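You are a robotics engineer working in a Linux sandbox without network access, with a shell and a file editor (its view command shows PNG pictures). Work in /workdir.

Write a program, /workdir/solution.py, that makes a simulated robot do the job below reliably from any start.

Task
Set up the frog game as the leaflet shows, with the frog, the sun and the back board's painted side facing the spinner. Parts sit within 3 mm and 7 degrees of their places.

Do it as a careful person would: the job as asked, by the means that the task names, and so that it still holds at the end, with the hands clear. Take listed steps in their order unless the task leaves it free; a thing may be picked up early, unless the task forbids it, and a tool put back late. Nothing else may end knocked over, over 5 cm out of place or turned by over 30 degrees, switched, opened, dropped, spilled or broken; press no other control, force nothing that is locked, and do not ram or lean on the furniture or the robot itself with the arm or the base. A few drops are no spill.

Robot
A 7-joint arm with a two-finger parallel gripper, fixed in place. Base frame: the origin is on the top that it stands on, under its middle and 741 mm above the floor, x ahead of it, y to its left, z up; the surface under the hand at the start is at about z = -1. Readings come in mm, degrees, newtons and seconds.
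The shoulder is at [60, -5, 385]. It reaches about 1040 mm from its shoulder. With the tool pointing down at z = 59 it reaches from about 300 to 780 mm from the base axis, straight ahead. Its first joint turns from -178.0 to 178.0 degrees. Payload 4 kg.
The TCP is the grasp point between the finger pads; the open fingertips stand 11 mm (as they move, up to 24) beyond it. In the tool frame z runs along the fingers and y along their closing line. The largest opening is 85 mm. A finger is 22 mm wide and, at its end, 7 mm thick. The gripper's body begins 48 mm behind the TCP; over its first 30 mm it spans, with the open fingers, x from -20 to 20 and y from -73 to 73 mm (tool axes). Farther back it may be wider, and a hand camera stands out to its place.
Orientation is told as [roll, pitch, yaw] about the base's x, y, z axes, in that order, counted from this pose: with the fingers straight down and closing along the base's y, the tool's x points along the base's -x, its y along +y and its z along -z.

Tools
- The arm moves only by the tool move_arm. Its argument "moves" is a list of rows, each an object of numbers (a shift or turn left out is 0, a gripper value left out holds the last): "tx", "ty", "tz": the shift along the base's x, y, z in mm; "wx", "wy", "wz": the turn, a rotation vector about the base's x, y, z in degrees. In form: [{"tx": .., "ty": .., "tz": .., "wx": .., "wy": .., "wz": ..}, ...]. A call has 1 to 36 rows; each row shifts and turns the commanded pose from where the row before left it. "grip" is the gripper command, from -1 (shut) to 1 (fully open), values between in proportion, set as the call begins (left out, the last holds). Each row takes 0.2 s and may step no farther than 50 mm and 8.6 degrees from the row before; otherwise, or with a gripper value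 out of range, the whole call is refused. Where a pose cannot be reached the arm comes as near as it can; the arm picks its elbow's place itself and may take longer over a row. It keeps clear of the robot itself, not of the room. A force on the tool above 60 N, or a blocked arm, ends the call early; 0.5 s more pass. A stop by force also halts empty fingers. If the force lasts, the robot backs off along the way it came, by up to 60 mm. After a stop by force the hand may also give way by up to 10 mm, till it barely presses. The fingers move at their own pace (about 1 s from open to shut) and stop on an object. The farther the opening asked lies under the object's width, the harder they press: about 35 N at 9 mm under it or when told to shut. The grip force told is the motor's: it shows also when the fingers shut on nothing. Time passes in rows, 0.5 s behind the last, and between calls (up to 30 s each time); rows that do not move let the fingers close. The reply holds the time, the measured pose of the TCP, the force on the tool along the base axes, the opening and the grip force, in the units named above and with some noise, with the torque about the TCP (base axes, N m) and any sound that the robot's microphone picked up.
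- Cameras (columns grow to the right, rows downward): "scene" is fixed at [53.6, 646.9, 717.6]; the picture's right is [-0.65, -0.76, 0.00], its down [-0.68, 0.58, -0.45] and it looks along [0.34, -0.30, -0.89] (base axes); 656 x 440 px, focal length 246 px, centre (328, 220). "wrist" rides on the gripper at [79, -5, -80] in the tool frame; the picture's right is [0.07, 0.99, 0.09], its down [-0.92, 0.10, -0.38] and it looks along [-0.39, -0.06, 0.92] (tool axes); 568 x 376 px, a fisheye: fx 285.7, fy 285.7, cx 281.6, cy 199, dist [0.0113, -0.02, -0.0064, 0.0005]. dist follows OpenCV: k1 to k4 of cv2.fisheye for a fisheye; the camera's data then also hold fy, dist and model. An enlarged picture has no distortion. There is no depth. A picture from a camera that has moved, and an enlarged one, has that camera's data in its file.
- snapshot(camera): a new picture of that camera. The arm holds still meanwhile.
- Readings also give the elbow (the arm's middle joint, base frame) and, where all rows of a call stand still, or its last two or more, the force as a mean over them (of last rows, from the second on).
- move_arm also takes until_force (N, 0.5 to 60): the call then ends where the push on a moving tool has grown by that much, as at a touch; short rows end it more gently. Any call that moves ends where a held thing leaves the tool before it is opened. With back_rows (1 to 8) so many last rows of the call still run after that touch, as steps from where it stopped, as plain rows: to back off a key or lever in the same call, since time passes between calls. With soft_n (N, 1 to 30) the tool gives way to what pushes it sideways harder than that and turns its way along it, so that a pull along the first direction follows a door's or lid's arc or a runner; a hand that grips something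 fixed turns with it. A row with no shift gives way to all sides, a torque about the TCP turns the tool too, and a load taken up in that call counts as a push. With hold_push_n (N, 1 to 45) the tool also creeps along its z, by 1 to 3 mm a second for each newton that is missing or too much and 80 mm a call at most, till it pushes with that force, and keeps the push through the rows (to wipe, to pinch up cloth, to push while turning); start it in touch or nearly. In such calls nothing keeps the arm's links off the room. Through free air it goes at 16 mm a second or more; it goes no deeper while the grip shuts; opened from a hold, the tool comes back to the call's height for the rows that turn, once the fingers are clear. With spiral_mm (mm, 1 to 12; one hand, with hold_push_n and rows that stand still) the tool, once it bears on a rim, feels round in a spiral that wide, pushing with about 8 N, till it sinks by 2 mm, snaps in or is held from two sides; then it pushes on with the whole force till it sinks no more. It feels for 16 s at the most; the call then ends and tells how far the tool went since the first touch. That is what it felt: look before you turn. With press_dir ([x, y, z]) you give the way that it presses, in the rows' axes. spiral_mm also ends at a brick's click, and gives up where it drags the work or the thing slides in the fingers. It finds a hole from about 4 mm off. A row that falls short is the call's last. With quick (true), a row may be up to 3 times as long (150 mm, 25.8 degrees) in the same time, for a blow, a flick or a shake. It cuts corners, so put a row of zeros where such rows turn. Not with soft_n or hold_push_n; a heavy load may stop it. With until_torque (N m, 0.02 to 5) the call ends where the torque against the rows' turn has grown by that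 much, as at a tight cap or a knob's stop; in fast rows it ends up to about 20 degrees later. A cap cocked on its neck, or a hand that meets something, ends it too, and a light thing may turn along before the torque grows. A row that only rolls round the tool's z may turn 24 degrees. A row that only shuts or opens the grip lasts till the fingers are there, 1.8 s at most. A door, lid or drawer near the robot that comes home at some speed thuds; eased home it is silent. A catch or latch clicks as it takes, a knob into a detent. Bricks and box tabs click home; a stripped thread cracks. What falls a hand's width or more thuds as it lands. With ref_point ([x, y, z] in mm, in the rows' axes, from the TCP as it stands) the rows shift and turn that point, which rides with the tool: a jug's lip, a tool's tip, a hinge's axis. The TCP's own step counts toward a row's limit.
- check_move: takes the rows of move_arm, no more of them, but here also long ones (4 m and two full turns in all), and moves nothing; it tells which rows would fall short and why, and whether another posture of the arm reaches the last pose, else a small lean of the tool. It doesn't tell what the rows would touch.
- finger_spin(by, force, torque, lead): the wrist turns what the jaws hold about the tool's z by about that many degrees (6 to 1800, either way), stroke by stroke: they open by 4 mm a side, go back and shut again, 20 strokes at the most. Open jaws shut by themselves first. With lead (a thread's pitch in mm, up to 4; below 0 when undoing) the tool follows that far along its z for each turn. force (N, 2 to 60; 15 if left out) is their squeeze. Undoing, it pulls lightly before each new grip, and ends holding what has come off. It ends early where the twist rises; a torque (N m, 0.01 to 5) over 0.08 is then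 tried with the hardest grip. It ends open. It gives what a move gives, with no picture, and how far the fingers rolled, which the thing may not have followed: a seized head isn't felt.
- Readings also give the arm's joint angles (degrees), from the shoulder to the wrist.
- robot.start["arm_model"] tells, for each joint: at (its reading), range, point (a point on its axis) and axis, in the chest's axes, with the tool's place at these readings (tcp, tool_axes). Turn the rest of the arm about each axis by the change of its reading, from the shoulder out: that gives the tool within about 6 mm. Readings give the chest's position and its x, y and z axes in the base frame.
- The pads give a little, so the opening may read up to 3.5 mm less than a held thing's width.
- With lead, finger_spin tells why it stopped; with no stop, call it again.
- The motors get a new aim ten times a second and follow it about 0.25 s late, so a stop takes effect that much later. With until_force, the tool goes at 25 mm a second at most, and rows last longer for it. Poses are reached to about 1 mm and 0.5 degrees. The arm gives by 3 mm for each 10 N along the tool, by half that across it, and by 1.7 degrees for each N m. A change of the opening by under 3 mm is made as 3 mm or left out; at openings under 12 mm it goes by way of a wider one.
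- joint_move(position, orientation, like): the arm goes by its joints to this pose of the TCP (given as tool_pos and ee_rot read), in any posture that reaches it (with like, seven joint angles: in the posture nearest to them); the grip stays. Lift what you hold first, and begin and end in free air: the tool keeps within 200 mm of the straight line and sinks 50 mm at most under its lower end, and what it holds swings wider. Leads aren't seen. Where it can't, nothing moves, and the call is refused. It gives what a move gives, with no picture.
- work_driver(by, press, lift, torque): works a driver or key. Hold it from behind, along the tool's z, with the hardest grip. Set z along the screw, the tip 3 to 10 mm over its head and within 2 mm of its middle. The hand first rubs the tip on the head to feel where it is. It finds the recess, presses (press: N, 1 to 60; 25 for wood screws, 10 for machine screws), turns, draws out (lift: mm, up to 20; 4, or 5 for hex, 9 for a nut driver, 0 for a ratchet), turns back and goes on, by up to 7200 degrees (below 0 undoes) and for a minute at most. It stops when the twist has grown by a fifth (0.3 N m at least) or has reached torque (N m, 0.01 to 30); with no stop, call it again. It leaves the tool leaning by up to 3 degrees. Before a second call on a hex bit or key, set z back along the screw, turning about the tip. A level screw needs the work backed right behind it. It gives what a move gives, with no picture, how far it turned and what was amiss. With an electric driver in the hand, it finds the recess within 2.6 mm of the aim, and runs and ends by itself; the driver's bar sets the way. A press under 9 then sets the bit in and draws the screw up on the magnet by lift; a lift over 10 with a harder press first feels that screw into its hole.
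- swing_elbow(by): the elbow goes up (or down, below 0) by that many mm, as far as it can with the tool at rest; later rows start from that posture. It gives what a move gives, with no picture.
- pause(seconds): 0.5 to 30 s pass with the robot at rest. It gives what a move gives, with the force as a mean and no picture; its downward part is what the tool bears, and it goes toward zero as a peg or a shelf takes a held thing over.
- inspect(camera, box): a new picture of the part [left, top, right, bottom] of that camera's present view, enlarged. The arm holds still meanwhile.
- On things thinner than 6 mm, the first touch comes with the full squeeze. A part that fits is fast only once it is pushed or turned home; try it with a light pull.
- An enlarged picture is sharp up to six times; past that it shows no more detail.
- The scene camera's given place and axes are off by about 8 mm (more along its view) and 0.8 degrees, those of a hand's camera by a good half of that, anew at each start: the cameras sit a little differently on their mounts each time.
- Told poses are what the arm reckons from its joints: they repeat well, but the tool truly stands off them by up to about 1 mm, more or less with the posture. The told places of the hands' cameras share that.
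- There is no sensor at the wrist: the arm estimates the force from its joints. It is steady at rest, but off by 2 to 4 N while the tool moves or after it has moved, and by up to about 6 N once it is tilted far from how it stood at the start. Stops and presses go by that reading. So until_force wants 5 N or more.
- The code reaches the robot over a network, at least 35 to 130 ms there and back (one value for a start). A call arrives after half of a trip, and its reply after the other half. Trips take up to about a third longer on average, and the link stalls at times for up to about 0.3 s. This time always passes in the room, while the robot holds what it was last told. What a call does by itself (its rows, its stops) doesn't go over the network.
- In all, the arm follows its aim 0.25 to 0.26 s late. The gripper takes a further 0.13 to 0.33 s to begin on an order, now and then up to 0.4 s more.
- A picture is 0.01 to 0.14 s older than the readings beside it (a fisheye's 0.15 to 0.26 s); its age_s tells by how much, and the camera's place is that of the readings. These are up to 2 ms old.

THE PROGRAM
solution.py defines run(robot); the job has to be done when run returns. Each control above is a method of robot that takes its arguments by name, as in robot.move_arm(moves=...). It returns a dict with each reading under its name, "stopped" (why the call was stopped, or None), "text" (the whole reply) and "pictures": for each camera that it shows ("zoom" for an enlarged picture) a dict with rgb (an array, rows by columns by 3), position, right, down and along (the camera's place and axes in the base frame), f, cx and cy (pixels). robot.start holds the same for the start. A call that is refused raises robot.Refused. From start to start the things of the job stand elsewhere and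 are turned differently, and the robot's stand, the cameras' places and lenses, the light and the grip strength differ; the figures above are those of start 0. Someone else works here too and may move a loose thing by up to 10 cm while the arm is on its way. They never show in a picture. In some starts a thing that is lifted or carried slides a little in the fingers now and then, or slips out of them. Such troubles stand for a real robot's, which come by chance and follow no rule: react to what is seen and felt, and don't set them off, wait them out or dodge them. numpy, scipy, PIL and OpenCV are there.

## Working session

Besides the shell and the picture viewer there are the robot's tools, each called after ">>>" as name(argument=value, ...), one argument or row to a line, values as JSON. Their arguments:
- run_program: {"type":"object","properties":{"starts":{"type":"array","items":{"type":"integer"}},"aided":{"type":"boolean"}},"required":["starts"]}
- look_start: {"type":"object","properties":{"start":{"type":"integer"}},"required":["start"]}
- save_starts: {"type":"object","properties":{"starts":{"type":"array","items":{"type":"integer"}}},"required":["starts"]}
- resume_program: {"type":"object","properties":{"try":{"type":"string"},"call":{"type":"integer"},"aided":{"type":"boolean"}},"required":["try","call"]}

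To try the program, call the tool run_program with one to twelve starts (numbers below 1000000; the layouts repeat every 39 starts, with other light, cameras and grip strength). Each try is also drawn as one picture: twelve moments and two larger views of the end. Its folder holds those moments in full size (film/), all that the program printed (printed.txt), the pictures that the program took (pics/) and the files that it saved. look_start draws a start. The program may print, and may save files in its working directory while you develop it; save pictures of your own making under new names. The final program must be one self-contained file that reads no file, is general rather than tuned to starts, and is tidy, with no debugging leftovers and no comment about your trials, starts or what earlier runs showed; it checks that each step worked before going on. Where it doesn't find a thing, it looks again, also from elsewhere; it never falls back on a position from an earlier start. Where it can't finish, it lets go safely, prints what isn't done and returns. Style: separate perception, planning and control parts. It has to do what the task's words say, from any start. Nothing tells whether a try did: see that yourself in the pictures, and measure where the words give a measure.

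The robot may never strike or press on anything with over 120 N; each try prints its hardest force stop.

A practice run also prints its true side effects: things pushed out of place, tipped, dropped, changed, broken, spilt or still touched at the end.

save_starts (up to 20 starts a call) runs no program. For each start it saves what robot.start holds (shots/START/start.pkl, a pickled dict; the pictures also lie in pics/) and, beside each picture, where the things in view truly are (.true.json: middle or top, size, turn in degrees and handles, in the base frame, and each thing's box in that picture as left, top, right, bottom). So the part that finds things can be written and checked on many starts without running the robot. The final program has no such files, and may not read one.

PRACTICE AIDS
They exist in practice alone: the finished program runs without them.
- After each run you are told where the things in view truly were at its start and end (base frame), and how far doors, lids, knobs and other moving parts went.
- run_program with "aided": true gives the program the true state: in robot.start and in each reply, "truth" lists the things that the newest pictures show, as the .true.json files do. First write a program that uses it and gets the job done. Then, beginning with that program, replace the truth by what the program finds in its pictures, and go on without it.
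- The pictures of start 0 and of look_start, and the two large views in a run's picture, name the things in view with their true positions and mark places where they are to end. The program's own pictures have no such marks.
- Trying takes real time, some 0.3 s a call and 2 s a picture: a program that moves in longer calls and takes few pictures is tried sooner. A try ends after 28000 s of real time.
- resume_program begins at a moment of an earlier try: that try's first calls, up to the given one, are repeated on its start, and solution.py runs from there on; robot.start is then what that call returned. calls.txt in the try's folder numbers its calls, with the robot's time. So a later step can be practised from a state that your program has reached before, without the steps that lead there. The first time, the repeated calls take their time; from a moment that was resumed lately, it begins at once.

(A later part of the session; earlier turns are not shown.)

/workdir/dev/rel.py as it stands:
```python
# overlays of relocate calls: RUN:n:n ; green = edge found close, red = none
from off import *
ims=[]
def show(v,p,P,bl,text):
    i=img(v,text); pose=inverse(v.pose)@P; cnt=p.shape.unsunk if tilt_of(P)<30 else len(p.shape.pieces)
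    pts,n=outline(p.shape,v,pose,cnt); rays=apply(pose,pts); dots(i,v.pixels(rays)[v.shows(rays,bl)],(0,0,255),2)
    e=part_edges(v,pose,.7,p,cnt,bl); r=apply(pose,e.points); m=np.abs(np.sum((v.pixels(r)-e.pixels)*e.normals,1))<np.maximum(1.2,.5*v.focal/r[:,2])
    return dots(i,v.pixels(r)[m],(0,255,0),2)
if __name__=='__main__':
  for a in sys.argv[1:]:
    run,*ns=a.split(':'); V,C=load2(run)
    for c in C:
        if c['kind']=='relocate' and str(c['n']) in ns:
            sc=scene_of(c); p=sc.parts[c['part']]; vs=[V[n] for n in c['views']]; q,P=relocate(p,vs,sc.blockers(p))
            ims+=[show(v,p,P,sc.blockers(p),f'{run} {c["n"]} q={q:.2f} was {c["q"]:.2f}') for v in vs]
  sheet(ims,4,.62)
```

>>> run_program(
  starts=[19,39,130,22,29,91,403,36],
  aided=true,
)

```text
start 19: the program ran to its end; ended at 1040 s after 779 calls; force stops 0; side effects: none; picture: runs/016_start19/film.png
truly, at the start (base frame, mm): frog game deck middle [481.0, 48.0, 20.0], turned -122.0 degrees; spinner post middle [710.0, 266.0, 21.0], turned 50.0 degrees; spinner post middle [317.0, -85.0, 21.0], turned 137.0 degrees; spinner middle [232.0, -55.0, 23.0], turned 64.0 degrees; bridge middle [606.0, 347.0, 23.0], turned 140.0 degrees; bridge middle [547.0, 278.0, 23.0], turned -40.0 degrees; brass frog middle [651.0, 204.0, 26.0], turned 140.0 degrees; painted back board middle [249.0, -174.0, 47.0], turned -38.0 degrees; sun face middle [367.0, -129.0, 41.0], turned 70.0 degrees; frog board middle [631.0, 267.0, 1.0], turned -130.0 degrees
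truly, at the end (base frame, mm): frog game deck middle [481.0, 48.0, 20.0], turned -122.0 degrees; spinner post middle [412.0, 52.0, 61.0], turned 57.0 degrees; spinner post middle [447.0, 109.0, 61.0], turned -123.0 degrees; spinner middle [430.0, 80.0, 77.0], turned 58.0 degrees; bridge middle [390.0, -1.0, 62.0], turned 58.0 degrees; bridge middle [486.0, 151.0, 62.0], turned -122.0 degrees; brass frog middle [496.0, 39.0, 66.0], turned -122.0 degrees; painted back board middle [552.0, 2.0, 86.0], turned -122.0 degrees; sun face middle [552.0, 3.0, 157.0], turned -122.0 degrees; spinner board middle [286.0, -125.0, 7.0], turned -128.0 degrees; frog game leaflet middle [660.0, -135.0, 125.0], turned -130.0 degrees
right bridge: it slipped out of the fingers; trying again.
right bridge: it has moved; trying again.
right bridge: it slipped out of the fingers; trying again.
right bridge: it slipped out of the fingers; trying again.
The frog game is set up.

start 39: the program ran to its end; ended at 683 s after 506 calls; force stops 0; side effects: none; picture: runs/016_start39/film.png
truly, at the start (base frame, mm): frog game deck middle [294.0, 418.0, 28.0], turned -87.0 degrees; spinner post middle [319.0, 732.0, 29.0], turned -8.0 degrees; spinner post middle [285.0, 215.0, 29.0], turned -166.0 degrees; spinner middle [250.0, 135.0, 31.0], turned -173.0 degrees; bridge middle [181.0, 720.0, 30.0], turned -178.0 degrees; bridge middle [185.0, 625.0, 30.0], turned 2.0 degrees; brass frog middle [318.0, 641.0, 34.0], turned -178.0 degrees; painted back board middle [293.0, 98.0, 56.0], turned 3.0 degrees; sun face middle [357.0, 177.0, 50.0], turned 80.0 degrees; frog board middle [258.0, 676.0, 7.0], turned -88.0 degrees; frog game leaflet middle [535.0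, 406.0, 131.0], turned -91.0 degrees; spinner board middle [289.0, 161.0, 14.0], turned -87.0 degrees
truly, at the end (base frame, mm): frog game deck middle [294.0, 418.0, 28.0], turned -87.0 degrees; spinner post middle [232.0, 379.0, 71.0], turned -87.0 degrees; spinner post middle [228.0, 449.0, 71.0], turned -87.0 degrees; spinner middle [230.0, 413.0, 87.0], turned -87.0 degrees; bridge middle [247.0, 319.0, 72.0], turned -87.0 degrees; bridge middle [235.0, 509.0, 72.0], turned -87.0 degrees; brass frog middle [313.0, 419.0, 76.0], turned -87.0 degrees; painted back board middle [382.0, 424.0, 97.0], turned -87.0 degrees; sun face middle [382.0, 424.0, 171.0], turned -86.0 degrees; spinner board middle [289.0, 161.0, 14.0], turned -87.0 degrees; frog board middle [258.0, 676.0, 7.0], turned -88.0 degrees
right post: a move ended 13 mm and 1 degrees short (out of reach); trying again.
right bridge: it slipped out of the fingers; trying again.
The frog game is set up.

start 130: the program ran to its end; ended at 476 s after 378 calls; force stops 0; side effects: none; picture: runs/016_start130/film.png
truly, at the start (base frame, mm): frog game deck middle [500.0, 209.0, 19.0], turned -122.0 degrees; spinner post middle [734.0, 448.0, 20.0], turned -126.0 degrees; spinner post middle [364.0, 77.0, 20.0], turned -140.0 degrees; spinner middle [338.0, 135.0, 21.0], turned -52.0 degrees; bridge middle [642.0, 527.0, 21.0], turned 134.0 degrees; bridge middle [585.0, 466.0, 21.0], turned -43.0 degrees; brass frog middle [677.0, 394.0, 24.0], turned 140.0 degrees; painted back board middle [304.0, -5.0, 43.0], turned -36.0 degrees; sun face middle [428.0, -5.0, 38.0], turned 70.0 degrees; frog game leaflet middle [718.0, 99.0, 126.0], turned -128.0 degrees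; spinner board middle [337.0, 40.0, 7.0], turned -126.0 degrees
truly, at the end (base frame, mm): frog game deck middle [493.0, 208.0, 19.0], turned -121.0 degrees; spinner post middle [430.0, 211.0, 56.0], turned -121.0 degrees; spinner post middle [462.0, 263.0, 56.0], turned -121.0 degrees; spinner middle [447.0, 237.0, 70.0], turned -121.0 degrees; bridge middle [411.0, 163.0, 57.0], turned -121.0 degrees; bridge middle [497.0, 303.0, 57.0], turned -121.0 degrees; brass frog middle [508.0, 199.0, 61.0], turned -121.0 degrees; painted back board middle [560.0, 169.0, 79.0], turned -121.0 degrees; sun face middle [559.0, 168.0, 144.0], turned -121.0 degrees; spinner board middle [337.0, 40.0, 7.0], turned -126.0 degrees
The frog game is set up.

start 22: the program ran to its end; ended at 445 s after 363 calls; force stops 0; side effects: none; picture: runs/016_start22/film.png
truly, at the start (base frame, mm): frog game deck middle [558.0, 97.0, 26.0], turned -142.0 degrees; spinner post middle [807.0, 288.0, 27.0], turned 43.0 degrees; spinner post middle [402.0, -24.0, 27.0], turned -126.0 degrees; spinner middle [323.0, 1.0, 29.0], turned 54.0 degrees; bridge middle [716.0, 376.0, 28.0], turned 133.0 degrees; bridge middle [653.0, 316.0, 28.0], turned -47.0 degrees; brass frog middle [743.0, 234.0, 32.0], turned 133.0 degrees; painted back board middle [327.0, -100.0, 52.0], turned -44.0 degrees; sun face middle [424.0, -104.0, 46.0], turned 44.0 degrees; spinner board middle [368.0, -59.0, 14.0], turned -134.0 degrees; frog game leaflet middle [712.0, -85.0, 132.0], turned -132.0 degrees
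truly, at the end (base frame, mm): frog game deck middle [558.0, 97.0, 26.0], turned -142.0 degrees; spinner post middle [497.0, 123.0, 65.0], turned 38.0 degrees; spinner post middle [547.0, 163.0, 65.0], turned -142.0 degrees; spinner middle [522.0, 143.0, 80.0], turned 38.0 degrees; bridge middle [460.0, 81.0, 66.0], turned -142.0 degrees; bridge middle [595.0, 189.0, 66.0], turned -142.0 degrees; brass frog middle [569.0, 83.0, 70.0], turned -142.0 degrees; painted back board middle [608.0, 34.0, 90.0], turned -142.0 degrees; sun face middle [608.0, 34.0, 157.0], turned -142.0 degrees; spinner board middle [368.0, -59.0, 14.0], turned -134.0 degrees; frog board middle [731.0, 297.0, 7.0], turned -137.0 degrees; frog game leaflet middle [712.0, -85.0, 132.0], turned -132.0 degrees
The frog game is set up.

start 29: the program ran to its end; ended at 155 s after 99 calls; force stops 0; side effects: none; picture: runs/016_start29/film.png
truly, at the start (base frame, mm): frog game deck middle [453.0, 27.0, 25.0], turned -133.0 degrees; spinner post middle [735.0, 216.0, 26.0], turned 43.0 degrees; spinner post middle [285.0, -81.0, 26.0], turned 130.0 degrees; spinner middle [223.0, -49.0, 27.0], turned 32.0 degrees; bridge middle [642.0, 307.0, 27.0], turned 133.0 degrees; bridge middle [577.0, 245.0, 27.0], turned -47.0 degrees; brass frog middle [670.0, 161.0, 31.0], turned 133.0 degrees; painted back board middle [201.0, -152.0, 51.0], turned -50.0 degrees; sun face middle [311.0, -176.0, 46.0], turned 56.0 degrees; frog board middle [658.0, 225.0, 6.0], turned -137.0 degrees; frog game leaflet middle [626.0, -143.0, 130.0], turned -142.0 degrees
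truly, at the end (base frame, mm): frog game deck middle [453.0, 27.0, 25.0], turned -133.0 degrees; spinner post middle [735.0, 216.0, 26.0], turned 43.0 degrees; spinner post middle [285.0, -81.0, 26.0], turned 130.0 degrees; spinner middle [223.0, -49.0, 27.0], turned 32.0 degrees; bridge middle [642.0, 307.0, 27.0], turned 133.0 degrees; bridge middle [577.0, 245.0, 27.0], turned -47.0 degrees; brass frog middle [670.0, 161.0, 31.0], turned 133.0 degrees; painted back board middle [201.0, -152.0, 51.0], turned -50.0 degrees; sun face middle [311.0, -176.0, 46.0], turned 56.0 degrees
Stopped: the game is nowhere to be seen.
Not in place: frog, left post, right post, spinner, left bridge, right bridge, back board, sun.

start 91: the program ran to its end; ended at 474 s after 359 calls; force stops 0; side effects: none; picture: runs/016_start91/film.png
truly, at the start (base frame, mm): frog game deck middle [500.0, 209.0, 19.0], turned -122.0 degrees; spinner post middle [734.0, 448.0, 20.0], turned -126.0 degrees; spinner post middle [364.0, 77.0, 20.0], turned -140.0 degrees; spinner middle [338.0, 135.0, 21.0], turned -52.0 degrees; bridge middle [642.0, 527.0, 21.0], turned 134.0 degrees; bridge middle [585.0, 466.0, 21.0], turned -43.0 degrees; brass frog middle [677.0, 394.0, 24.0], turned 140.0 degrees; painted back board middle [304.0, -5.0, 43.0], turned -36.0 degrees; sun face middle [428.0, -5.0, 38.0], turned 70.0 degrees; spinner board middle [337.0, 40.0, 7.0], turned -126.0 degrees; frog game leaflet middle [718.0, 99.0, 126.0], turned -128.0 degrees
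truly, at the end (base frame, mm): frog game deck middle [500.0, 209.0, 19.0], turned -122.0 degrees; spinner post middle [606.0, 298.0, 1.0], turned -113.0 degrees; spinner post middle [469.0, 265.0, 56.0], turned -122.0 degrees; spinner middle [338.0, 135.0, 21.0], turned -52.0 degrees; bridge middle [642.0, 527.0, 21.0], turned 134.0 degrees; bridge middle [585.0, 466.0, 21.0], turned -43.0 degrees; brass frog middle [514.0, 201.0, 61.0], turned -122.0 degrees; painted back board middle [304.0, -5.0, 43.0], turned -36.0 degrees; sun face middle [428.0, -5.0, 38.0], turned 70.0 degrees; frog game leaflet middle [718.0, 99.0, 126.0], turned -128.0 degrees; frog board middle [661.0, 452.0, 1.0], turned -133.0 degrees
right post: it slipped out of the fingers; trying again.
right post: the hand cannot take it as it lies; trying again.
right post: the hand cannot take it as it lies; trying again.
right post: the hand cannot take it as it lies; trying again.
right post: the hand cannot take it as it lies; trying again.
right post: the hand cannot take it as it lies; trying again.
right post: the hand cannot take it as it lies; trying again.
Stopped: the hand cannot take it as it lies.
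Not in place: right post, spinner, left bridge, right bridge, back board, sun.

start 403: the program ran to its end; ended at 441 s after 356 calls; force stops 0; side effects: none; picture: runs/016_start403/film.png
truly, at the start (base frame, mm): frog game deck middle [500.0, 209.0, 19.0], turned -122.0 degrees; spinner post middle [734.0, 448.0, 20.0], turned -126.0 degrees; spinner post middle [364.0, 77.0, 20.0], turned -140.0 degrees; spinner middle [338.0, 135.0, 21.0], turned -52.0 degrees; bridge middle [642.0, 527.0, 21.0], turned 134.0 degrees; bridge middle [585.0, 466.0, 21.0], turned -43.0 degrees; brass frog middle [677.0, 394.0, 24.0], turned 140.0 degrees; painted back board middle [304.0, -5.0, 43.0], turned -36.0 degrees; sun face middle [428.0, -5.0, 38.0], turned 70.0 degrees; frog board middle [661.0, 452.0, 1.0], turned -133.0 degrees
truly, at the end (base frame, mm): frog game deck middle [500.0, 210.0, 19.0], turned -122.0 degrees; spinner post middle [437.0, 214.0, 56.0], turned -122.0 degrees; spinner post middle [470.0, 265.0, 56.0], turned -122.0 degrees; spinner middle [453.0, 239.0, 70.0], turned -122.0 degrees; bridge middle [417.0, 165.0, 57.0], turned -122.0 degrees; bridge middle [505.0, 304.0, 57.0], turned -122.0 degrees; brass frog middle [515.0, 201.0, 61.0], turned -122.0 degrees; painted back board middle [566.0, 169.0, 79.0], turned -122.0 degrees; sun face middle [566.0, 169.0, 144.0], turned -122.0 degrees; spinner board middle [337.0, 40.0, 7.0], turned -126.0 degrees; frog board middle [661.0, 452.0, 1.0], turned -133.0 degrees
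The frog game is set up.

start 36: the program ran to its end; ended at 448 s after 357 calls; force stops 0; side effects: none; picture: runs/016_start36/film.png
truly, at the start (base frame, mm): frog game deck middle [539.0, 98.0, 26.0], turned -132.0 degrees; spinner post middle [778.0, 293.0, 27.0], turned 38.0 degrees; spinner post middle [385.0, -44.0, 27.0], turned 139.0 degrees; spinner middle [305.0, -6.0, 28.0], turned -13.0 degrees; bridge middle [674.0, 381.0, 28.0], turned 138.0 degrees; bridge middle [610.0, 311.0, 28.0], turned -42.0 degrees; brass frog middle [714.0, 231.0, 32.0], turned 138.0 degrees; painted back board middle [310.0, -131.0, 53.0], turned -41.0 degrees; sun face middle [417.0, -115.0, 48.0], turned 36.0 degrees; frog game leaflet middle [734.0, -66.0, 130.0], turned -131.0 degrees; spinner board middle [351.0, -84.0, 13.0], turned -131.0 degrees
truly, at the end (base frame, mm): frog game deck middle [539.0, 98.0, 26.0], turned -132.0 degrees; spinner post middle [469.0, 115.0, 68.0], turned 48.0 degrees; spinner post middle [516.0, 166.0, 68.0], turned -133.0 degrees; spinner middle [493.0, 140.0, 84.0], turned 48.0 degrees; bridge middle [438.0, 64.0, 69.0], turned 48.0 degrees; bridge middle [564.0, 202.0, 69.0], turned -132.0 degrees; brass frog middle [553.0, 86.0, 73.0], turned -133.0 degrees; painted back board middle [603.0, 40.0, 94.0], turned -132.0 degrees; sun face middle [603.0, 39.0, 167.0], turned -132.0 degrees; frog board middle [696.0, 296.0, 6.0], turned -132.0 degrees; spinner board middle [351.0, -84.0, 13.0], turned -131.0 degrees
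The frog game is set up.
```

```bash
cd /workdir
dev/sum.sh 016; grep -E '^(=|!)' runs/016_start29/log.txt | cut -c1-150 | head -24
```

```text
== runs/016_start130 s=0.9231 sup=0.953 true 0.9269 END 475.8 cpu 33.25424
   miss [0.5, 0.5, 0.6, 0.9, 0.8, 0.7, 1.7, 0.8]
    left bridge #224: held [-0.7, -0.2, -0.8, -0.0, 3.0, -0.0] 1.0 err [0. 0.5 1.2] yaw -
    left bridge #226: lower None [ 0.8 -0.5 3. -0.2 -0.4 0.1]
    left bridge #248: held [-1.2, -0.1, -2.5, -0.4, -0.8, 0.1] 0.88 err [-1.7 -0.4 3.3] ya
    left bridge #250: lower None [-0.4 -0.7 2.7 0. 0.3 0. ]
    sun #351: held [2.1, -0.3, 3.3, -0.4, -1.2, -0.0] 1.0 err [-0.2 1.1 1.2] ya
== runs/016_start19 s=1.0078 sup=0.993 true 1.0115 END 1040.4 cpu 93.7970
   miss [1.2, 1.0, 0.4, 0.5, 0.6, 1.0, 0.7, 0.9]
    left bridge #228: held [-0.2, 0.4, -0.6, -0.1, 2.3, 0.2] 1.0 err [-0.5 0.5 -0.1] ya
    right bridge: insert failed #258: it slipped out of the fingers
    right bridge: pick failed #367: it has moved
    right bridge #409: q=0.00 bridge c=[374.1 275.2 0.6] yaw=175.3 tilt=89.4 | err [36.1 80.2 -0.4] yaw -178.0 tilt 90
     #427 REFUSED joint_move it found no way there; nothing moved
    right bridge: insert failed #472: it slipped out of the fingers
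     #519 REFUSED joint_move it found no way there; nothing moved
    right bridge: pick failed #540: it slipped out of the fingers
== runs/016_start22 s=0.9724 sup=0.999 true 0.9730 END 444.7 cpu 31.92972
   miss [0.5, 0.4, 0.7, 0.9, 0.4, 0.5, 0.8, 0.6]
    left bridge #232: held [-1.0, -0.0, -1.2, -0.1, 2.7, 0.1] 1.0 err [0.2 0.7 1. ] yaw -
== runs/016_start29 s=0.9965 sup=0.913 true 25.0], END 154.9 cpu 18.28398
   miss []
    : measure_deck failed #30: the views of the deck do not agree
    : measure_deck failed #59: the views of the deck do not agree
    : measure_deck failed #63: the deck is not in sight
    : measure_deck failed #92: the views of the deck do not agree
    : measure_deck failed #96: the deck is not in sight
     #97 REFUSED joint_move it found no way there; nothing moved
    : measure_deck failed #99: the deck is not in sight
== runs/016_start36 s=1.0450 sup=0.998 true 1.0461 END 448.2 cpu 33.64279
   miss [0.9, 0.8, 0.7, 1.0, 1.1, 0.5, 0.4, 0.2]
    right bridge #265: held [-1.0, -0.0, -1.3, 0.3, 2.4, -0.2] 1.0 err [0.6 0.3 1. ] yaw 4
== runs/016_start39 s=1.0593 sup=0.995 true 1.0615 END 683.1 cpu 42.93554
   miss [0.3, 0.5, 0.4, 1.2, 0.3, 0.5, 1.0, 0.8]
     #49 REFUSED joint_move it found no way there; nothing moved
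    right post #156: held [1.7, 0.0, 2.3, -0.0, 4.4, 0.0] 0.43 err [ 4.7 0.5 17.1] ya
    right post #162: lower None [-0.3 0.2 19. -0.2 0.3 -0.2]
    right post #164: press_home False [ 5.5 1.4 30.6 -0.2 1. -0.1]
    right post #169: held [0.6, -0.1, 0.7, 0.0, 2.8, 0.0] 0.22 err [ 3.8 -0.6 17.2] ya
    right post: lower failed #170: a move ended 13 mm and 1 degrees short (out of reach)
    right post: press_home failed #170: a move ended 13 mm and 1 degrees short (out of reach)
    right post: insert failed #170: a move ended 13 mm and 1 degrees short (out of reach)
     #194 REFUSED joint_move it found no way there; nothing moved
    right bridge: pick failed #349: it slipped out of the fingers
     #366 REFUSED joint_move it found no way there; nothing moved
     #503 REFUSED joint_move it found no way there; nothing moved
== runs/016_start403 s=0.9256 sup=0.994 true 0.9269 END 441.3 cpu 31.70666
   miss [1.1, 0.7, 0.5, 0.5, 0.4, 0.5, 0.9, 1.1]
    right post #160: held [-0.2, 0.0, 0.0, 0.0, 5.8, -0.0] 0.84 err [ 0.5 -0.6 -1. ] ya
== runs/016_start91 s=0.9291 sup=0.996 true 0.9269 END 473.7 cpu 38.81251
   miss [0.5, 0.3]
    right post: insert failed #154: it slipped out of the fingers
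    right post: fill failed #196: the hand cannot take it as it lies
= fit_deck 0.0s [ -1.8 -12.3 -21.   -0.1  -0.5  -1. ] sup=0.96 cov=1.00
= fit_deck 0.0s [ 1.6 -0.6  7.2  0.1  0.3 -1. ] sup=0.83 cov=1.00
= fit_deck 0.0s [ 1.8  5.4 -7.1 -0.5  0.4 -0.7] sup=0.95 cov=1.00
= fit_deck 0.0s [ 2.7  0.2  8.2 -0.3 -0.1 -1.2] sup=0.83 cov=1.00
= fit_deck 0.0s [-4.4  1.9 -7.4 -0.7 -0.3 -0.8] sup=0.96 cov=1.00
= fit_deck 0.0s [  0.5  -6.8 -13.2  -0.1  -0.4  -0.8] sup=0.96 cov=1.00
= fit_deck 0.0s [ 0.4 -4.1 -6.4  0.5 -0.4 -1. ] sup=0.92 cov=1.00
= calibrate 0.4s [-0.1  1.   6.5 -0.1 -0.5 -0.3] deck [ 453.    27.5   52.9   -0.    -0.  -133. ] s=0.9975 sup=0.919 n=6 [([453.0, 27.0, 25.0], 1.0)]
! measure_deck failed #30: the views of the deck do not agree
= fit_deck 0.0s [ 3.1  4.8  4.5 -0.3  0.3 -0.9] sup=0.95 cov=1.00
= fit_deck 0.0s [-0.9 -2.6  6.9  0.1  0.3 -1. ] sup=0.83 cov=1.00
= fit_deck 0.0s [-1.   3.9 -7.2 -0.4  0.3 -0.7] sup=0.95 cov=1.00
= fit_deck 0.0s [-0.1 -2.   8.  -0.4 -0.2 -1.2] sup=0.82 cov=1.00
= fit_deck 0.0s [-3.1  0.4 -7.7 -0.8 -0.3 -0.8] sup=0.96 cov=1.00
= fit_deck 0.0s [ -2.4  -8.1 -13.1  -0.1  -0.4  -0.8] sup=0.96 cov=1.00
= fit_deck 0.0s [ 1.7 -1.7 -6.1  0.5 -0.3 -1. ] sup=0.93 cov=1.00
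= calibrate 0.4s [ 0.2  0.5  7.  -0.1 -0.6 -0.2] deck [ 453.1   27.4   52.4   -0.    -0.  -133.1] s=0.9967 sup=0.920 n=6 [([453.0, 27.0, 25.0], 1.0)]
! measure_deck failed #59: the views of the deck do not agree
= fit_deck 0.0s [-7.4  3.9  6.2 -1.3 -1.3  0.2] sup=0.14 cov=1.00
! measure_deck failed #63: the deck is not in sight
= fit_deck 0.0s [ -5.  -12.5 -20.6  -0.1  -0.6  -0.9] sup=0.95 cov=1.00
= fit_deck 0.0s [ 1.8 -1.2  7.3  0.   0.2 -1. ] sup=0.83 cov=1.00
= fit_deck 0.0s [-2.3  5.  -7.3 -0.4  0.3 -0.7] sup=0.96 cov=1.00
= fit_deck 0.0s [ 2.5 -0.2  8.  -0.3 -0.2 -1.2] sup=0.82 cov=1.00
```

```bash
cd /workdir && awk '/#222 /,/#232 /' runs/016_start130/log.txt | cut -c1-330 | sed 's/ J \[[^]]*\]//; s/  */ /g'; echo; grep -E "^= fit_deck|^> fill" runs/014_start0/log.txt | tail -20 | cut -c1-90; echo; awk '/#162 /,/#165 /' runs/016_start39/log.txt | sed 's/ J \[[^]]*\]//; s/  */ /g'| cut -c1-330 | head -4;  awk '/#92 /,/#94 /' runs/014_start8/log.txt | sed 's/ J \[[^]]*\]//; s/  */ /g'| cut -c1-330 | head -4
```

```text
 #222 286.0 pause {'seconds': 0.5} [504.2, 304.3, 163.7] [0.0, -0.1, -122.3] F [-0.3, 0.4, -1.4] gap 14.8 75.4 
 #223 picture find_deck f=623
= fit_deck 0.0s [ 0.1 0.3 0. -0. -0. 0. ] sup=0.99 cov=0.41
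> check_hold #223 t=286.0
 #224 picture check_hold f=861
= fit_held 0.0s bridge [-0.7 -0.2 -0.8 -0. 3. -0. ] sup=1.00 bridge c=[504. 304.5 127.2] yaw=57.7 tilt=3.0 | err [0. 0.5 1.2] yaw -122.0 tilt 0
> press_home #224 t=286.0
> lower #224 t=286.0
 #225 288.1 move_ {'moves': 7} [504.9, 305.9, 111.0] [-0.2, -3.0, -122.4] F [-1.4, -0.5, -0.1] gap 14.8 74.8 
 trim [ 0.3 -0.1 0.1] -> [ 0.3 -0.1 0.1] 0
 #226 290.2 move_ {'moves': 8, 'until_force': 14.0} [505.7, 306.0, 97.1] [0.2, -2.7, -122.3] F [-3.4, -1.4, 12.5] gap 14.8 74.9 
= lower None [ 0.8 -0.5 3. -0.2 -0.4 0.1]
 #227 306.2 move_ {'moves': 2, 'hold_push_n': 14.0, 'spiral_mm': 4.5, 'press_dir': [0, 0, -1]} [495.7, 304.5, 95.6] [0.7, -3.2, -123.1] F [0.6, -6.9, 9.9] gap 14.8 75.0 ['the tool went since the first touch: [-10.0, -1.7, -1.3]']
= press_home True [-6.3 6.8 1.5 -0.7 0.1 -0.7]
> release #227 t=306.2
 #228 308.2 move_ {'moves': 1, 'grip': -0.3411764705882353} [495.7, 304.4, 95.6] [0.7, -3.2, -123.1] F [-0.6, -0.4, -0.5] gap 28.0 0.2 
 #229 310.1 move_ {'moves': 7} [493.7, 312.0, 138.4] [0.0, -3.2, -123.6] F [-0.3, 0.2, -2.1] gap 28.0 0.0 
 #230 311.1 pause {'seconds': 0.5} [493.5, 311.8, 137.9] [0.0, -3.2, -123.6] F [-0.3, 0.2, -2.0] gap 28.0 0.0 
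 #231 picture release f=996
> study bridge #231 t=311.1
 #233 313.3 move_ {'moves': 7} [351.4, 277.7, 153.7] [4.5, 11.3, -124.8] F [-0.3, -1.4, -0.6] gap 28.0 0.0 
 #234 314.3 pause {'seconds': 0.5} [351.6, 277.8, 153.4] [4.5, 11.2, -124.8] F [-0.1, -1.3, -0.6] gap 28.0 0.1 
 #235 picture study bridge f=848
= relocate 0.1s q=0.99 bridge c=[495.2 302.7 57.3] yaw=56.9 tilt=0.0 | err [-0.8 -0.3 0.3] yaw -123.0 tilt 0
> choose #235 t=314.3
= choose cost 1.1 (0, 0, 37) (0, 1, 0) gcost 0.0 open 28 pick [609. 38. 94. -5. 14. 19.] put [617. 38. 95. -5. 14. 20.]
> pick #236 t=314.3
 #237 316.8 move_ {'moves': 7} [503.9, 316.5, 140.4] [-0.2, -15.0, -122.9] F [-0.1, -0.4, -0.1] gap 28.0 0.1 
 #238 317.8 pause {'seconds': 0.5} [503.7, 316.3, 141.4] [-0.1, -14.9, -122.9] F [-0.1, -0.4, -0.3] gap 28.0 0.0 
 #239 picture pick f=1001
 #240 320.5 move_ {'moves': 10, 'until_force': 10} [497.9, 306.5, 94.4] [-0.1, -15.0, -123.4] F [-0.5, 0.4, -0.4] gap 28.0 0.1 
 #241 321.2 move_ {'moves': 1} [497.5, 306.5, 94.0] [-0.1, -14.9, -122.8] F [0.0, 0.5, -0.7] gap 28.0 0.1 
 trim [-0.4 -0.3 0.1] -> [-0. -0.3 0.5] 1
 #242 322.8 move_ {'moves': 1, 'grip': -1.0} [497.5, 306.6, 94.2] [-0.1, -14.9, -122.8] F [0.0, 0.5, -0.6] gap 14.8 74.4 
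 #243 324.1 move_ {'moves': 4, 'until_force': 30} [497.6, 307.0, 114.7] [-0.1, -14.9, -122.8] F [-0.5, 0.9, -1.6] gap 14.8 74.7 
= pick gap 14.8 width 14.8
> insert #243 t=324.1
 #245 325.7 move_ {'moves': 5} [506.8, 307.9, 163.0] [-0.2, -15.0, -122.9] F [-0.5, -0.1, -0.4] gap 14.8 74.9 
> find_deck #245 t=325.7
 #246 326.8 pause {'seconds': 0.5} [506.5, 308.1, 163.3] [-0.1, -14.9, -122.8] F [-0.5, -0.1, -0.2] gap 14.8 75.1 
 #247 picture find_deck f=685
= fit_deck 0.0s [-6.7 -0.9 0. -0. -0. 0.9] sup=0.93 cov=0.42
> check_hold #247 t=326.8
 #248 picture check_hold f=832
= fit_held 0.0s bridge [-1.2 -0.1 -2.5 -0.4 -0.8 0.1] sup=0.88 bridge c=[503.3 303.6 129.3] yaw=57.1 tilt=0.7 | err [-1.7 -0.4 3.3] yaw -123.0 tilt 1
> press_home #248 t=326.8
> lower #248 t=326.8
 #249 328.9 move_ {'moves': 7} [498.7, 307.5, 108.4] [-0.2, -14.3, -121.4] F [0.5, -0.2, -0.4] gap 14.8 74.8 
 trim [-0.1 0.1 0.2] -> [-0.1 0.1 0.2] 0
 #250 331.4 move_ {'moves': 8, 'until_force': 14.0} [499.1, 307.1, 94.3] [-0.4, -14.4, -121.3] F [-1.3, 0.3, -0.2] gap 14.8 74.4 ['stopped in row 8: the force on the tool changed by as much as was asked; the commanded pose now lies on the ro']
= lower None [-0.4 -0.7 2.7 0. 0.3 0. ]
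= press_home True [-0.4 -0.7 2.7 0. 0.3 0. ]
> release #250 t=331.4
 #251 332.6 move_ {'moves': 1, 'grip': -0.3411764705882353} [499.1, 307.1, 94.2] [-0.4, -14.4, -121.3] F [-0.9, 0.5, -0.5] gap 27.6 0.1 
 #252 334.5 move_ {'moves': 7} [505.2, 318.1, 141.1] [-0.4, -14.4, -121.3] F [-0.3, -0.7, -0.5] gap 27.6 0.0 
 #253 335.5 pause {'seconds': 0.5} [505.2, 317.8, 140.7] [-0.4, -14.4, -121.3] F [-0.2, -0.7, -0.2] gap 27.6 0.1 
 #254 picture release f=994
> study bridge #254 t=335.5
 #256 337.9 move_ {'moves': 7} [352.4, 274.0, 154.6] [4.6, 11.4, -123.9] F [-0.3, -1.4, -1.4] gap 27.6 0.1 
 #257 338.9 pause {'seconds': 0.5} [352.5, 273.9, 154.5] [4.2, 11.7, -124.0] F [-0.1, -1.6, -1.2] gap 27.6 0.0 
 #258 picture study bridge f=851
= relocate 0.1s q=1.00 bridge c=[496.6 303.5 57.4] yaw=58.4 tilt=0.0 | err [-0.4 0.5 0.4] yaw -121.0 tilt 0
= fill left bridge miss [0.8 0.1]
> fill right bridge #258 t=338.9
> study bridge #258 t=338.9
 #260 341.8 move_ {'moves': 10} [508.7, 454.8, 102.6] [5.0, 23.1, -126.0] F [-0.7, -1.0, -2.0] gap 27.6 0.0 
 #261 342.8 pause {'seconds': 0.5} [508.5, 454.4, 102.8] [5.0, 23.1, -126.0] F [-0.7, -1.0, -2.1] gap 27.6 0.0 
 #262 picture study bridge f=906
 #264 345.3 move_ {'moves': 8} [701.9, 414.5, 112.4] [1.4, 12.0, -130.6] F [-0.7, -0.5, -2.0] gap 27.6 0.1 
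 #265 346.4 pause {'seconds': 0.5} [702.7, 413.8, 113.4] [1.4, 12.1, -130.7] F [-0.6, -0.7, -2.0] gap 27.6 0.0 
 #266 picture study bridge f=908
= relocate 0.1s q=0.94 bridge c=[641.3 527.3 20.7] yaw=134.3 tilt=0.0 | err [-0.7 0.3 -0.3] yaw 134.0 tilt 0
> choose #266 t=346.4
= choose cost 6.1 (0, 0, 8) (1, 0, 0) gcost 1.5 open 66 pick [700. 42. 33. 1. -15. 2.] put [439. 16. 70. 11. 10. 133.]
> pick #267 t=346.4
 #268 348.3 move_ {'moves': 1, 'grip': 0.5529411764705883} [702.6, 413.8, 113.3] [1.4, 12.1, -130.7] F [-0.5, -0.7, -2.1] gap 65.6 0.0 
 #269 350.3 move_ {'moves': 7} [629.2, 516.2, 79.5] [0.1, 15.1, -135.6] F [0.0, -1.4, -0.2] gap 65.6 0.0 
 #270 351.3 pause {'seconds': 0.5} [629.3, 515.7, 79.2] [0.0, 15.0, -135.6] F [-0.2, -1.6, -0.6] gap 65.6 0.1 
 #271 picture pick f=929
 #272 353.9 move_ {'moves': 10, 'until_force': 10} [637.6, 523.5, 33.3] [0.0, 15.0, -135.6] F [-0.6, -1.2, -0.9] gap 66.0 0.1 
 #273 354.7 move_ {'moves': 1} [637.9, 523.2, 32.9] [0.0, 15.0, -136.1] F [-0.8, -1.3, -1.5] gap 65.6 0.1 
 #274 355.4 move_ {'moves': 1} [638.1, 524.3, 33.5] [0.1, 15.1, -135.6] F [-0.8, -1.5, -1.6] gap 65.6 0.0 
 trim [ 0.3 0.4 -0.1] -> [-0.2 -0.4 -0.3] 2
 #275 357.5 move_ {'moves': 1, 'grip': -1.0} [638.1, 524.0, 33.4] [0.0, 15.0, -135.6] F [-0.9, -1.6, -1.3] gap 52.8 70.9 
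 #276 359.0 move_ {'moves': 5, 'until_force': 30} [638.2, 524.4, 53.4] [0.0, 15.0, -135.6] F [-0.5, -1.6, -2.2] gap 52.8 70.8 
= pick gap 52.8 width 52.6
> insert #276 t=359.0
 #278 363.8 move_ {'moves': 21} [414.2, 160.6, 140.3] [-0.1, 15.3, -31.7] F [0.1, 1.5, -0.8] gap 52.8 70.4 
> find_deck #278 t=363.8
 #279 364.9 pause {'seconds': 0.5} [414.0, 160.6, 140.1] [-0.2, 15.3, -31.8] F [-0.1, 1.4, -1.0] gap 52.8 71.2 
 #280 picture find_deck f=444
= fit_deck 0.0s [ 0.4 -1.4 0. 0. -0. -0. ] sup=0.90 cov=0.40
> check_hold #280 t=364.9
 #281 picture check_hold f=698
= fit_held 0.0s bridge [-0.1 -0.2 0. 0. -0.2 -0. ] sup=0.87 bridge c=[410.3 162.4 127.5] yaw=-121.7 tilt=0.2 | err [ 0.3 -0.6 0.5] yaw -122.0 tilt 0
> press_home #281 t=364.9
> lower #281 t=364.9
 #282 366.9 move_ {'moves': 6} [413.8, 160.7, 86.7] [0.0, 15.1, -31.4] F [-0.7, -0.1, -0.8] gap 52.8 70.8 
 #283 367.7 move_ {'moves': 1} [414.0, 160.7, 87.2] [0.1, 15.1, -31.4] F [-0.6, -0.1, -0.9] gap 52.8 70.9 
 #284 368.4 move_ {'moves': 1} [414.5, 159.5, 88.0] [0.1, 15.1, -31.4] F [-0.7, 0.1, -1.3] gap 52.8 70.9 
 #285 369.2 move_ {'moves': 1} [414.6, 159.5, 88.0] [0.1, 15.1, -31.4] F [-0.6, 0.2, -1.3] gap 52.8 71.5 
 #286 369.9 move_ {'moves': 1} [414.6, 160.4, 87.2] [0.1, 15.8, -31.4] F [-0.5, -0.1, -1.5] gap 52.8 70.6 
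 trim [ 0.5 -0.7 0.8] -> [-0.3 -0.4 0.3] 4
 #287 372.1 move_ {'moves': 8, 'until_force': 14.0} [414.3, 160.3, 69.8] [0.1, 15.1, -31.3] F [-0.9, 0.9, 8.3] gap 52.8 71.0 
= lower None [-0.3 -0.1 -0.7 0.2 0.1 0.2]
= press_home True [-0.3 -0.1 -0.7 0.2 0.1 0.2]
> release #287 t=372.1
 #288 373.6 move_ {'moves': 1, 'grip': 0.4070588235294117} [414.1, 160.2, 69.7] [0.0, 15.1, -31.4] F [0.1, 0.2, -0.4] gap 59.6 0.0 
 #289 375.6 move_ {'moves': 7} [424.7, 153.8, 112.6] [0.1, 15.1, -31.4] F [0.7, 0.4, 0.8] gap 59.6 0.0 
 #290 376.6 pause {'seconds': 0.5} [424.7, 153.9, 112.4] [0.0, 15.1, -31.4] F [0.6, 0.4, 0.4] gap 59.6 0.2 
 #291 picture release f=914
> study bridge #291 t=376.6
 #293 378.8 move_ {'moves': 7} [546.2, 88.7, 138.1] [-6.7, 24.1, -52.5] F [-1.6, 0.8, -1.7] gap 59.6 0.1 
 #294 379.8 pause {'seconds': 0.5} [546.4, 89.0, 137.9] [-6.6, 24.0, -52.4] F [-1.7, 0.7, -1.4] gap 59.6 0.0 
 #295 picture study bridge f=989
= relocate 0.1s q=0.99 bridge c=[410.3 162.7 57.8] yaw=-121.4 tilt=0.0 | err [-0.7 -0.3 0.8] yaw -121.0 tilt 0
= fill right bridge miss [0.7 0.1]
> fill back board #295 t=379.8
> study back board #295 t=379.8
 #297 382.1 move_ {'moves': 7} [444.5, -15.8, 158.4] [-19.1, 14.6, -55.9] F [0.6, -0.1, 0.3] gap 59.6 0.0 
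 #298 383.1 pause {'seconds': 0.5} [444.5, -15.5, 158.2] [-19.2, 14.7, -55.9] F [0.5, 0.0, 0.2] gap 59.6 0.1 
 #299 picture study back board f=495
 #301 385.5 move_ {'moves': 8} [303.1, 28.6, 203.7] [-14.3, -17.2, -50.2] F [-0.3, 0.4, -0.2] gap 59.6 0.1 
 #302 386.6 pause {'seconds': 0.5} [303.8, 28.4, 202.9] [-14.4, -17.1, -50.3] F [-0.2, 0.6, -0.6] gap 59.6 0.1 
 #303 picture study back board f=534
= relocate 0.1s q=0.97 back board c=[304.1 -5. 43.6] yaw=143.8 tilt=0.0 | err [ 0.1 -0. 0.6] yaw -36.0 tilt 0
= front_votes 0.0s -0.71
> choose #303 t=386.6
= choose cost 0.8 (0, 0, 60) (0, 1, 0) gcost 0.0 open 26 pick [280. -6. 78. 4. 6. -30.] put [ 494. 16. 114. 5. -5. -137.]
> pick #304 t=386.6
 #305 388.2 move_ {'moves': 1, 'grip': -0.388235294117647} [303.8, 28.4, 202.9] [-14.4, -17.1, -50.3] F [-0.2, 0.6, -0.6] gap 25.6 0.1 
 #306 393.6 move_ {'moves': 24} [310.1, -8.8, 125.1] [0.1, -7.7, 143.9] F [0.2, 0.3, -0.8] gap 25.6 0.1 
 #307 394.6 pause {'seconds': 0.5} [310.2, -8.8, 125.3] [0.1, -7.6, 144.0] F [0.2, 0.3, -0.8] gap 25.6 0.1 
 #308 picture pick f=399
 #309 397.3 move_ {'moves': 10, 'until_force': 10} [305.0, -6.2, 76.7] [-0.1, -7.5, 143.5] F [0.0, -0.2, -1.5] gap 25.6 0.1 
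 #310 398.1 move_ {'moves': 1} [305.4, -6.5, 77.8] [-0.1, -7.5, 143.6] F [0.1, -0.4, -1.3] gap 25.6 0.0 
 trim [0.5 0.1 0.8] -> [ 0.1 0.4 -0.3] 1
 #311 399.6 move_ {'moves': 1, 'grip': -1.0} [305.3, -6.5, 77.9] [-0.1, -7.5, 143.6] F [-0.4, -0.3, -1.1] gap 12.8 74.7 
 #312 401.0 move_ {'moves': 4, 'until_force': 30} [305.1, -6.1, 97.4] [-0.1, -7.5, 143.6] F [0.0, -0.1, -2.3] gap 12.8 74.1 
= pick gap 12.8 width 12.9
> insert #312 t=401.0
 #314 405.2 move_ {'moves': 17} [557.7, 166.4, 183.7] [0.0, -7.5, 58.5] F [-1.1, -0.8, -2.4] gap 12.8 74.9 
> find_deck #314 t=405.2
 #315 406.2 pause {'seconds': 0.5} [557.5, 166.4, 183.3] [0.0, -7.4, 58.6] F [-1.0, -0.8, -2.4] gap 12.8 74.3 
 #316 picture find_deck f=438
= fit_deck 0.0s [0. 0.7 0. 0. 0. 0.1] sup=0.92 cov=0.45
> check_hold #316 t=406.2
 #317 picture check_hold f=336
= fit_held 0.0s back board [ 0.4 -0.2 0.8 -0.1 -0.5 0. ] sup=1.00 back board c=[558.7 168.2 148.5] yaw=-121.4 tilt=0.4 | err [-0.3 0.2 -0.5] yaw -121.0 tilt 0
> press_home #317 t=406.2
> lower #317 t=406.2
 #318 408.1 move_ {'moves': 6} [556.7, 167.6, 131.5] [-0.3, -7.0, 58.7] F [-0.7, -0.6, -1.1] gap 12.8 74.2 
 #319 408.9 move_ {'moves': 1} [556.7, 167.7, 132.1] [-0.3, -7.0, 58.7] F [-0.6, -0.7, -1.1] gap 12.8 74.3 
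 #320 409.6 move_ {'moves': 1} [556.9, 167.2, 131.4] [0.2, -7.1, 58.6] F [-1.2, -1.1, -1.5] gap 12.8 74.7 
 #321 410.4 move_ {'moves': 1} [557.2, 167.4, 131.9] [0.1, -7.1, 58.6] F [-1.0, -1.0, -1.5] gap 12.8 74.9 
 trim [0.5 0.1 0.4] -> [-0. 0.3 -0. ] 3
 #322 412.5 move_ {'moves': 8, 'until_force': 14.0} [558.3, 167.5, 113.8] [-0.1, -7.3, 58.6] F [-3.5, -2.0, 4.1] gap 12.8 74.5 
= lower None [-0.8 1. -1.1 -0. 0.3 -0. ]
= press_home True [-0.8 1. -1.1 -0. 0.3 -0. ]
> release #322 t=412.5
 #323 414.1 move_ {'moves': 1, 'grip': -0.388235294117647} [558.3, 167.5, 113.8] [0.0, -7.3, 58.7] F [-0.7, -1.1, -1.5] gap 25.6 0.2 
 #324 416.0 move_ {'moves': 7} [553.9, 162.9, 157.8] [-0.4, -7.0, 58.8] F [-0.5, 0.6, -2.5] gap 25.6 0.1 
 #325 417.1 pause {'seconds': 0.5} [553.9, 162.7, 157.4] [-0.3, -6.9, 58.8] F [-0.5, 0.6, -2.5] gap 25.6 0.1 
 #326 picture release f=393
> study back board #326 t=417.1
 #328 419.4 move_ {'moves': 8} [666.8, 209.8, 205.6] [11.8, 3.6, 92.3] F [-1.2, -0.2, -1.3] gap 25.6 0.0 
 #329 420.5 pause {'seconds': 0.5} [667.0, 210.0, 206.1] [11.7, 3.5, 92.3] F [-1.1, -0.2, -1.2] gap 25.6 0.0 
 #330 picture study back board f=496
= relocate 0.1s q=0.98 back board c=[559.8 169.5 79.9] yaw=-121.3 tilt=0.0 | err [-0.2 0.5 0.9] yaw -121.0 tilt 0
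= front_votes 0.0s 0.52
= fill back board miss [1.7 0.1]
> fill sun #330 t=420.5
> study sun #330 t=420.5
 #332 423.2 move_ {'moves': 9} [523.8, 66.6, 142.0] [-0.2, -0.1, 102.0] F [0.1, 0.6, -1.7] gap 25.6 0.0 
 #333 424.2 pause {'seconds': 0.5} [523.8, 66.6, 141.9] [-0.1, 0.0, 102.0] F [0.1, 0.7, -1.6] gap 25.6 0.1 
 #334 picture study sun f=918
 #336 426.8 move_ {'moves': 9} [326.2, 130.9, 122.1] [14.0, 20.8, 95.8] F [1.0, -0.5, 0.1] gap 25.6 0.1 
 #337 427.9 pause {'seconds': 0.5} [326.7, 131.0, 122.1] [14.0, 20.7, 95.8] F [1.0, -0.5, -0.1] gap 25.6 0.1 
 #338 picture study sun f=874
= relocate 0.1s q=0.99 sun c=[428.3 -4.7 39.2] yaw=69.9 tilt=0.0 | err [0.3 0.3 1.2] yaw 70.0 tilt 0
= front_votes 0.0s 1.47
> choose #338 t=427.9
= choose cost 0.4 (0, 0, 48) (0, 1, 0) gcost 0.0 open 21 pick [ 368. -1. 70. -0. 0. -109.] put [526. 19. 176. 0. 0. 40.]
> pick #339 t=427.9
 #340 429.4 move_ {'moves': 1, 'grip': -0.5058823529411764} [326.7, 130.9, 122.2] [13.9, 21.0, 95.7] F [1.0, -0.2, -0.2] gap 20.8 0.1 
 #341 431.6 move_ {'moves': 8} [428.2, -5.2, 118.9] [0.3, 0.2, 69.9] F [0.1, 0.2, -0.3] gap 20.8 0.1 
 #342 432.6 pause {'seconds': 0.5} [428.1, -4.9, 118.8] [0.3, 0.2, 70.0] F [0.1, 0.2, -0.3] gap 20.8 0.0 
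 #343 picture pick f=1101
 #344 435.3 move_ {'moves': 10, 'until_force': 10} [428.3, -4.3, 70.4] [0.0, 0.0, 69.9] F [-0.6, 0.0, 0.1] gap 20.8 0.1 
 trim [-0. -0.4 0.1] -> [-0. -0.4 0.1] 0
 #345 437.0 move_ {'moves': 1, 'grip': -1.0} [428.3, -4.3, 70.4] [0.0, 0.0, 69.9] F [-0.5, -0.1, 0.1] gap 7.2 75.0 
 #346 438.4 move_ {'moves': 4, 'until_force': 30} [428.0, -4.5, 90.8] [0.0, 0.0, 70.0] F [0.4, -0.8, -1.5] gap 7.6 74.5 
= pick gap 7.6 width 7.7
> insert #346 t=438.4
 #348 444.6 move_ {'moves': 28} [557.9, 168.5, 199.6] [0.1, -0.2, -121.8] F [-0.8, -0.8, -1.6] gap 7.6 75.0 
> find_deck #348 t=444.6
 #349 445.6 pause {'seconds': 0.5} [557.9, 168.4, 199.7] [0.1, -0.2, -121.9] F [-0.7, -0.8, -1.6] gap 7.6 74.7 
 #350 picture find_deck f=544
= fit_deck 0.0s [-0.1 0.5 0. -0. 0. -0. ] sup=0.98 cov=0.42
> check_hold #350 t=445.6
 #351 picture check_hold f=844
= fit_held 0.0s sun [ 2.1 -0.3 3.3 -0.4 -1.2 -0. ] sup=1.00 sun c=[558.8 170.1 165.2] yaw=-121.8 tilt=1.3 | err [-0.2 1.1 1.2] yaw -122.0 tilt 1
> press_home #351 t=445.6
> lower #351 t=445.6
 #352 446.6 move_ {'moves': 1} [556.5, 166.7, 195.9] [-0.5, 1.1, -121.5] F [-0.2, -0.2, -1.3] gap 7.6 74.5 
 trim [ 0.4 -0.2 0.2] -> [ 0.4 -0.2 0.2] 0
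 #353 448.7 move_ {'moves': 8, 'until_force': 14.0} [557.8, 166.6, 180.1] [-0.4, 1.1, -121.5] F [-1.5, -0.7, 7.7] gap 7.6 74.9 
= lower None [-0.5 0.8 1. 0. -0.1 -0. ]
= press_home True [-0.5 0.8 1. 0. -0.1 -0. ]
> release #353 t=448.7
 #354 450.3 move_ {'moves': 1, 'grip': -0.5058823529411764} [557.4, 166.5, 179.9] [-0.5, 1.0, -121.5] F [-0.7, -0.3, -1.3] gap 20.8 0.1 
 #355 452.2 move_ {'moves': 7} [557.1, 166.1, 223.1] [-0.4, 1.1, -121.5] F [0.4, -1.1, -2.4] gap 20.8 0.2 
 #356 453.3 pause {'seconds': 0.5} [557.0, 166.1, 222.6] [-0.5, 1.0, -121.5] F [0.5, -1.1, -2.4] gap 20.8 0.1 
 #357 picture release f=1055
> study sun #357 t=453.3
 #359 455.5 move_ {'moves': 7} [541.8, 21.8, 248.5] [0.1, 0.4, -150.5] F [0.1, 0.1, 0.2] gap 20.8 0.1 
 #360 456.5 pause {'seconds': 0.5} [542.7, 22.2, 248.2] [0.1, 0.4, -150.4] F [0.0, 0.3, 0.0] gap 20.8 0.1 
 #361 picture study sun f=897
= relocate 0.1s q=0.97 sun c=[558.8 169.2 144.9] yaw=-121.9 tilt=0.0 | err [-0.2 1.2 0.9] yaw -121.0 tilt 0
= front_votes 0.0s 0.46
= fill sun miss [0.8 0.4]
> review #361 t=456.5
> find_deck #361 t=456.5
 #362 picture find_deck f=566
= fit_deck 0.0s [ 0.6 -0.3 0. 0. -0. 0. ] sup=0.95 cov=0.38
> sweep #362 t=456.5
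 #364 459.2 move_ {'moves': 9} [483.8, 23.4, 271.2] [-7.7, 31.3, -127.4] F [0.3, -0.3, -2.3] gap 20.8 0.1 
 #365 461.4 joint {} [485.0, 23.6, 271.0] [-8.2, 31.6, -127.8] F [-0.6, 0.0, -2.0] gap 20.8 0.1 
 #366 462.4 pause {'seconds': 0.5} [485.0, 23.5, 270.8] [-8.2, 31.6, -127.9] F [-0.5, 0.0, -1.9] gap 20.8 0.1 
 #367 picture sweep f=341
 #369 465.2 move_ {'moves': 9} [430.5, 168.0, 326.9] [-0.1, 12.2, -154.9] F [0.3, -1.2, -0.6] gap 20.8 0.0 
 #370 467.2 joint {} [431.4, 168.4, 326.6] [0.0, 12.1, -155.3] F [-0.5, -1.0, -0.6] gap 20.8 0.0 
 #371 468.2 pause {'seconds': 0.5} [431.3, 168.4, 326.4] [0.0, 12.1, -155.3] F [-0.5, -1.0, -0.5] gap 20.8 0.1 
 #372 picture sweep f=353
 #374 470.9 move_ {'moves': 9} [352.7, 301.1, 272.5] [8.2, 31.5, 177.3] F [-0.2, -2.6, -1.9] gap 20.8 0.0 
 #375 473.1 joint {} [352.9, 301.5, 272.1] [8.2, 31.5, 177.3] F [0.0, -1.0, -2.3] gap 20.8 0.1 
 #376 474.1 pause {'seconds': 0.5} [353.0, 301.7, 271.7] [8.2, 31.5, 177.4] F [0.0, -1.0, -2.3] gap 20.8 0.1 
 #377 picture sweep f=333
= review ['frog', 'left post', 'right post', 'spinner', 'left bridge', 'right bridge', 'back board', 'sun']
 #378 475.8 move_ {'moves': 1} [352.4, 301.9, 299.9] [7.9, 31.5, 176.9] F [-0.6, -1.4, -1.7] gap 20.8 0.0 
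END 475.8 cpu 33.254249073

> fill frog #61 t=79.1
= fit_deck 0.0s [ 0.1  0.1 -0.  -0.  -0.  -0. ] sup=0.99 cov=0.82
> fill left post #92 t=129.3
= fit_deck 0.0s [-0.4  0.  -0.  -0.   0.   0. ] sup=0.99 cov=0.65
> fill right post #126 t=170.4
= fit_deck 0.0s [ 0.9 -0.1 -0.  -0.   0.  -0. ] sup=1.00 cov=0.87
> fill spinner #159 t=208.3
= fit_deck 0.0s [-1.2  0.2  0.  -0.   0.  -0. ] sup=0.95 cov=0.82
> fill spinner #217 t=286.1
= fit_deck 0.0s [ 0.3  0.2 -0.  -0.   0.   0. ] sup=0.99 cov=0.50
> fill left bridge #252 t=330.4
= fit_deck 0.0s [-0.2 -0.1  0.  -0.   0.   0. ] sup=0.97 cov=0.39
> fill right bridge #284 t=367.1
= fit_deck 0.0s [ 0.7 -0.8  0.   0.   0.   0. ] sup=0.96 cov=0.37
> fill back board #319 t=407.3
= fit_deck 0.0s [-0.4  0.9  0.   0.   0.  -0. ] sup=1.00 cov=0.41
= fit_deck 0.0s [ 3.  -3.2 -0.  -0.   0.  -1.6] sup=0.96 cov=0.46
> fill sun #362 t=473.8
= fit_deck 0.0s [-0.3  0.2  0.  -0.   0.  -0.1] sup=0.97 cov=0.42
= fit_deck 0.0s [ 0.8 -0.1  0.   0.   0.  -0. ] sup=0.99 cov=0.38

 #162 223.8 move_ {'moves': 9, 'until_force': 14.0} [228.5, 378.6, 120.4] [-0.3, 14.9, -176.9] F [1.2, -0.2, 1.5] gap 14.7 94.6 ['stopped in row 4: the force on the tool changed by as much as was asked; the commanded pose now lies on the ro']
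= lower None [-0.3 0.2 19. -0.2 0.3 -0.2]
 #163 240.8 move_ {'moves': 2, 'hold_push_n': 14.0, 'spiral_mm': 4.5, 'press_dir': [0, 0, -1]} [231.5, 374.8, 119.4] [-1.0, 15.4, -176.8] F [2.7, 4.7, 8.0] gap 14.7 94.8 ['the tool went since the first touch: [3.3, -4.5, -1.0]']
 #164 241.8 move_ {'moves': 2} [230.1, 372.4, 132.0] [-1.0, 14.9, -177.0] F [0.9, 3.7, 2.4] gap 14.7 93.9 
 #92 140.0 move_ {'moves': 9, 'until_force': 14.0} [562.7, 52.7, 96.4] [-0.8, 3.6, -45.3] F [-0.4, -0.3, -2.7] gap 56.0 48.4 ['stopped in row 6: the force on the tool changed by as much as was asked; the commanded pose now lies on the ro']
= lower None [-0.4 0.5 14.1 -0. -0. 0.1]
 #93 143.8 move_ {'moves': 2, 'hold_push_n': 14.0, 'spiral_mm': 4.5, 'press_dir': [0, 0, -1]} [563.2, 52.8, 83.1] [-0.3, 2.6, -44.7] F [-1.1, -0.6, -2.2] gap 56.0 48.7 ['the tool went since the first touch: [0.6, 0.1, -13.5]', 'stopped in row 2: it sank and bears again, or is held from two sides; the commanded pose is now the me
= press_home True [-1. 1.2 0.7 1. 0.5 0.7]
```

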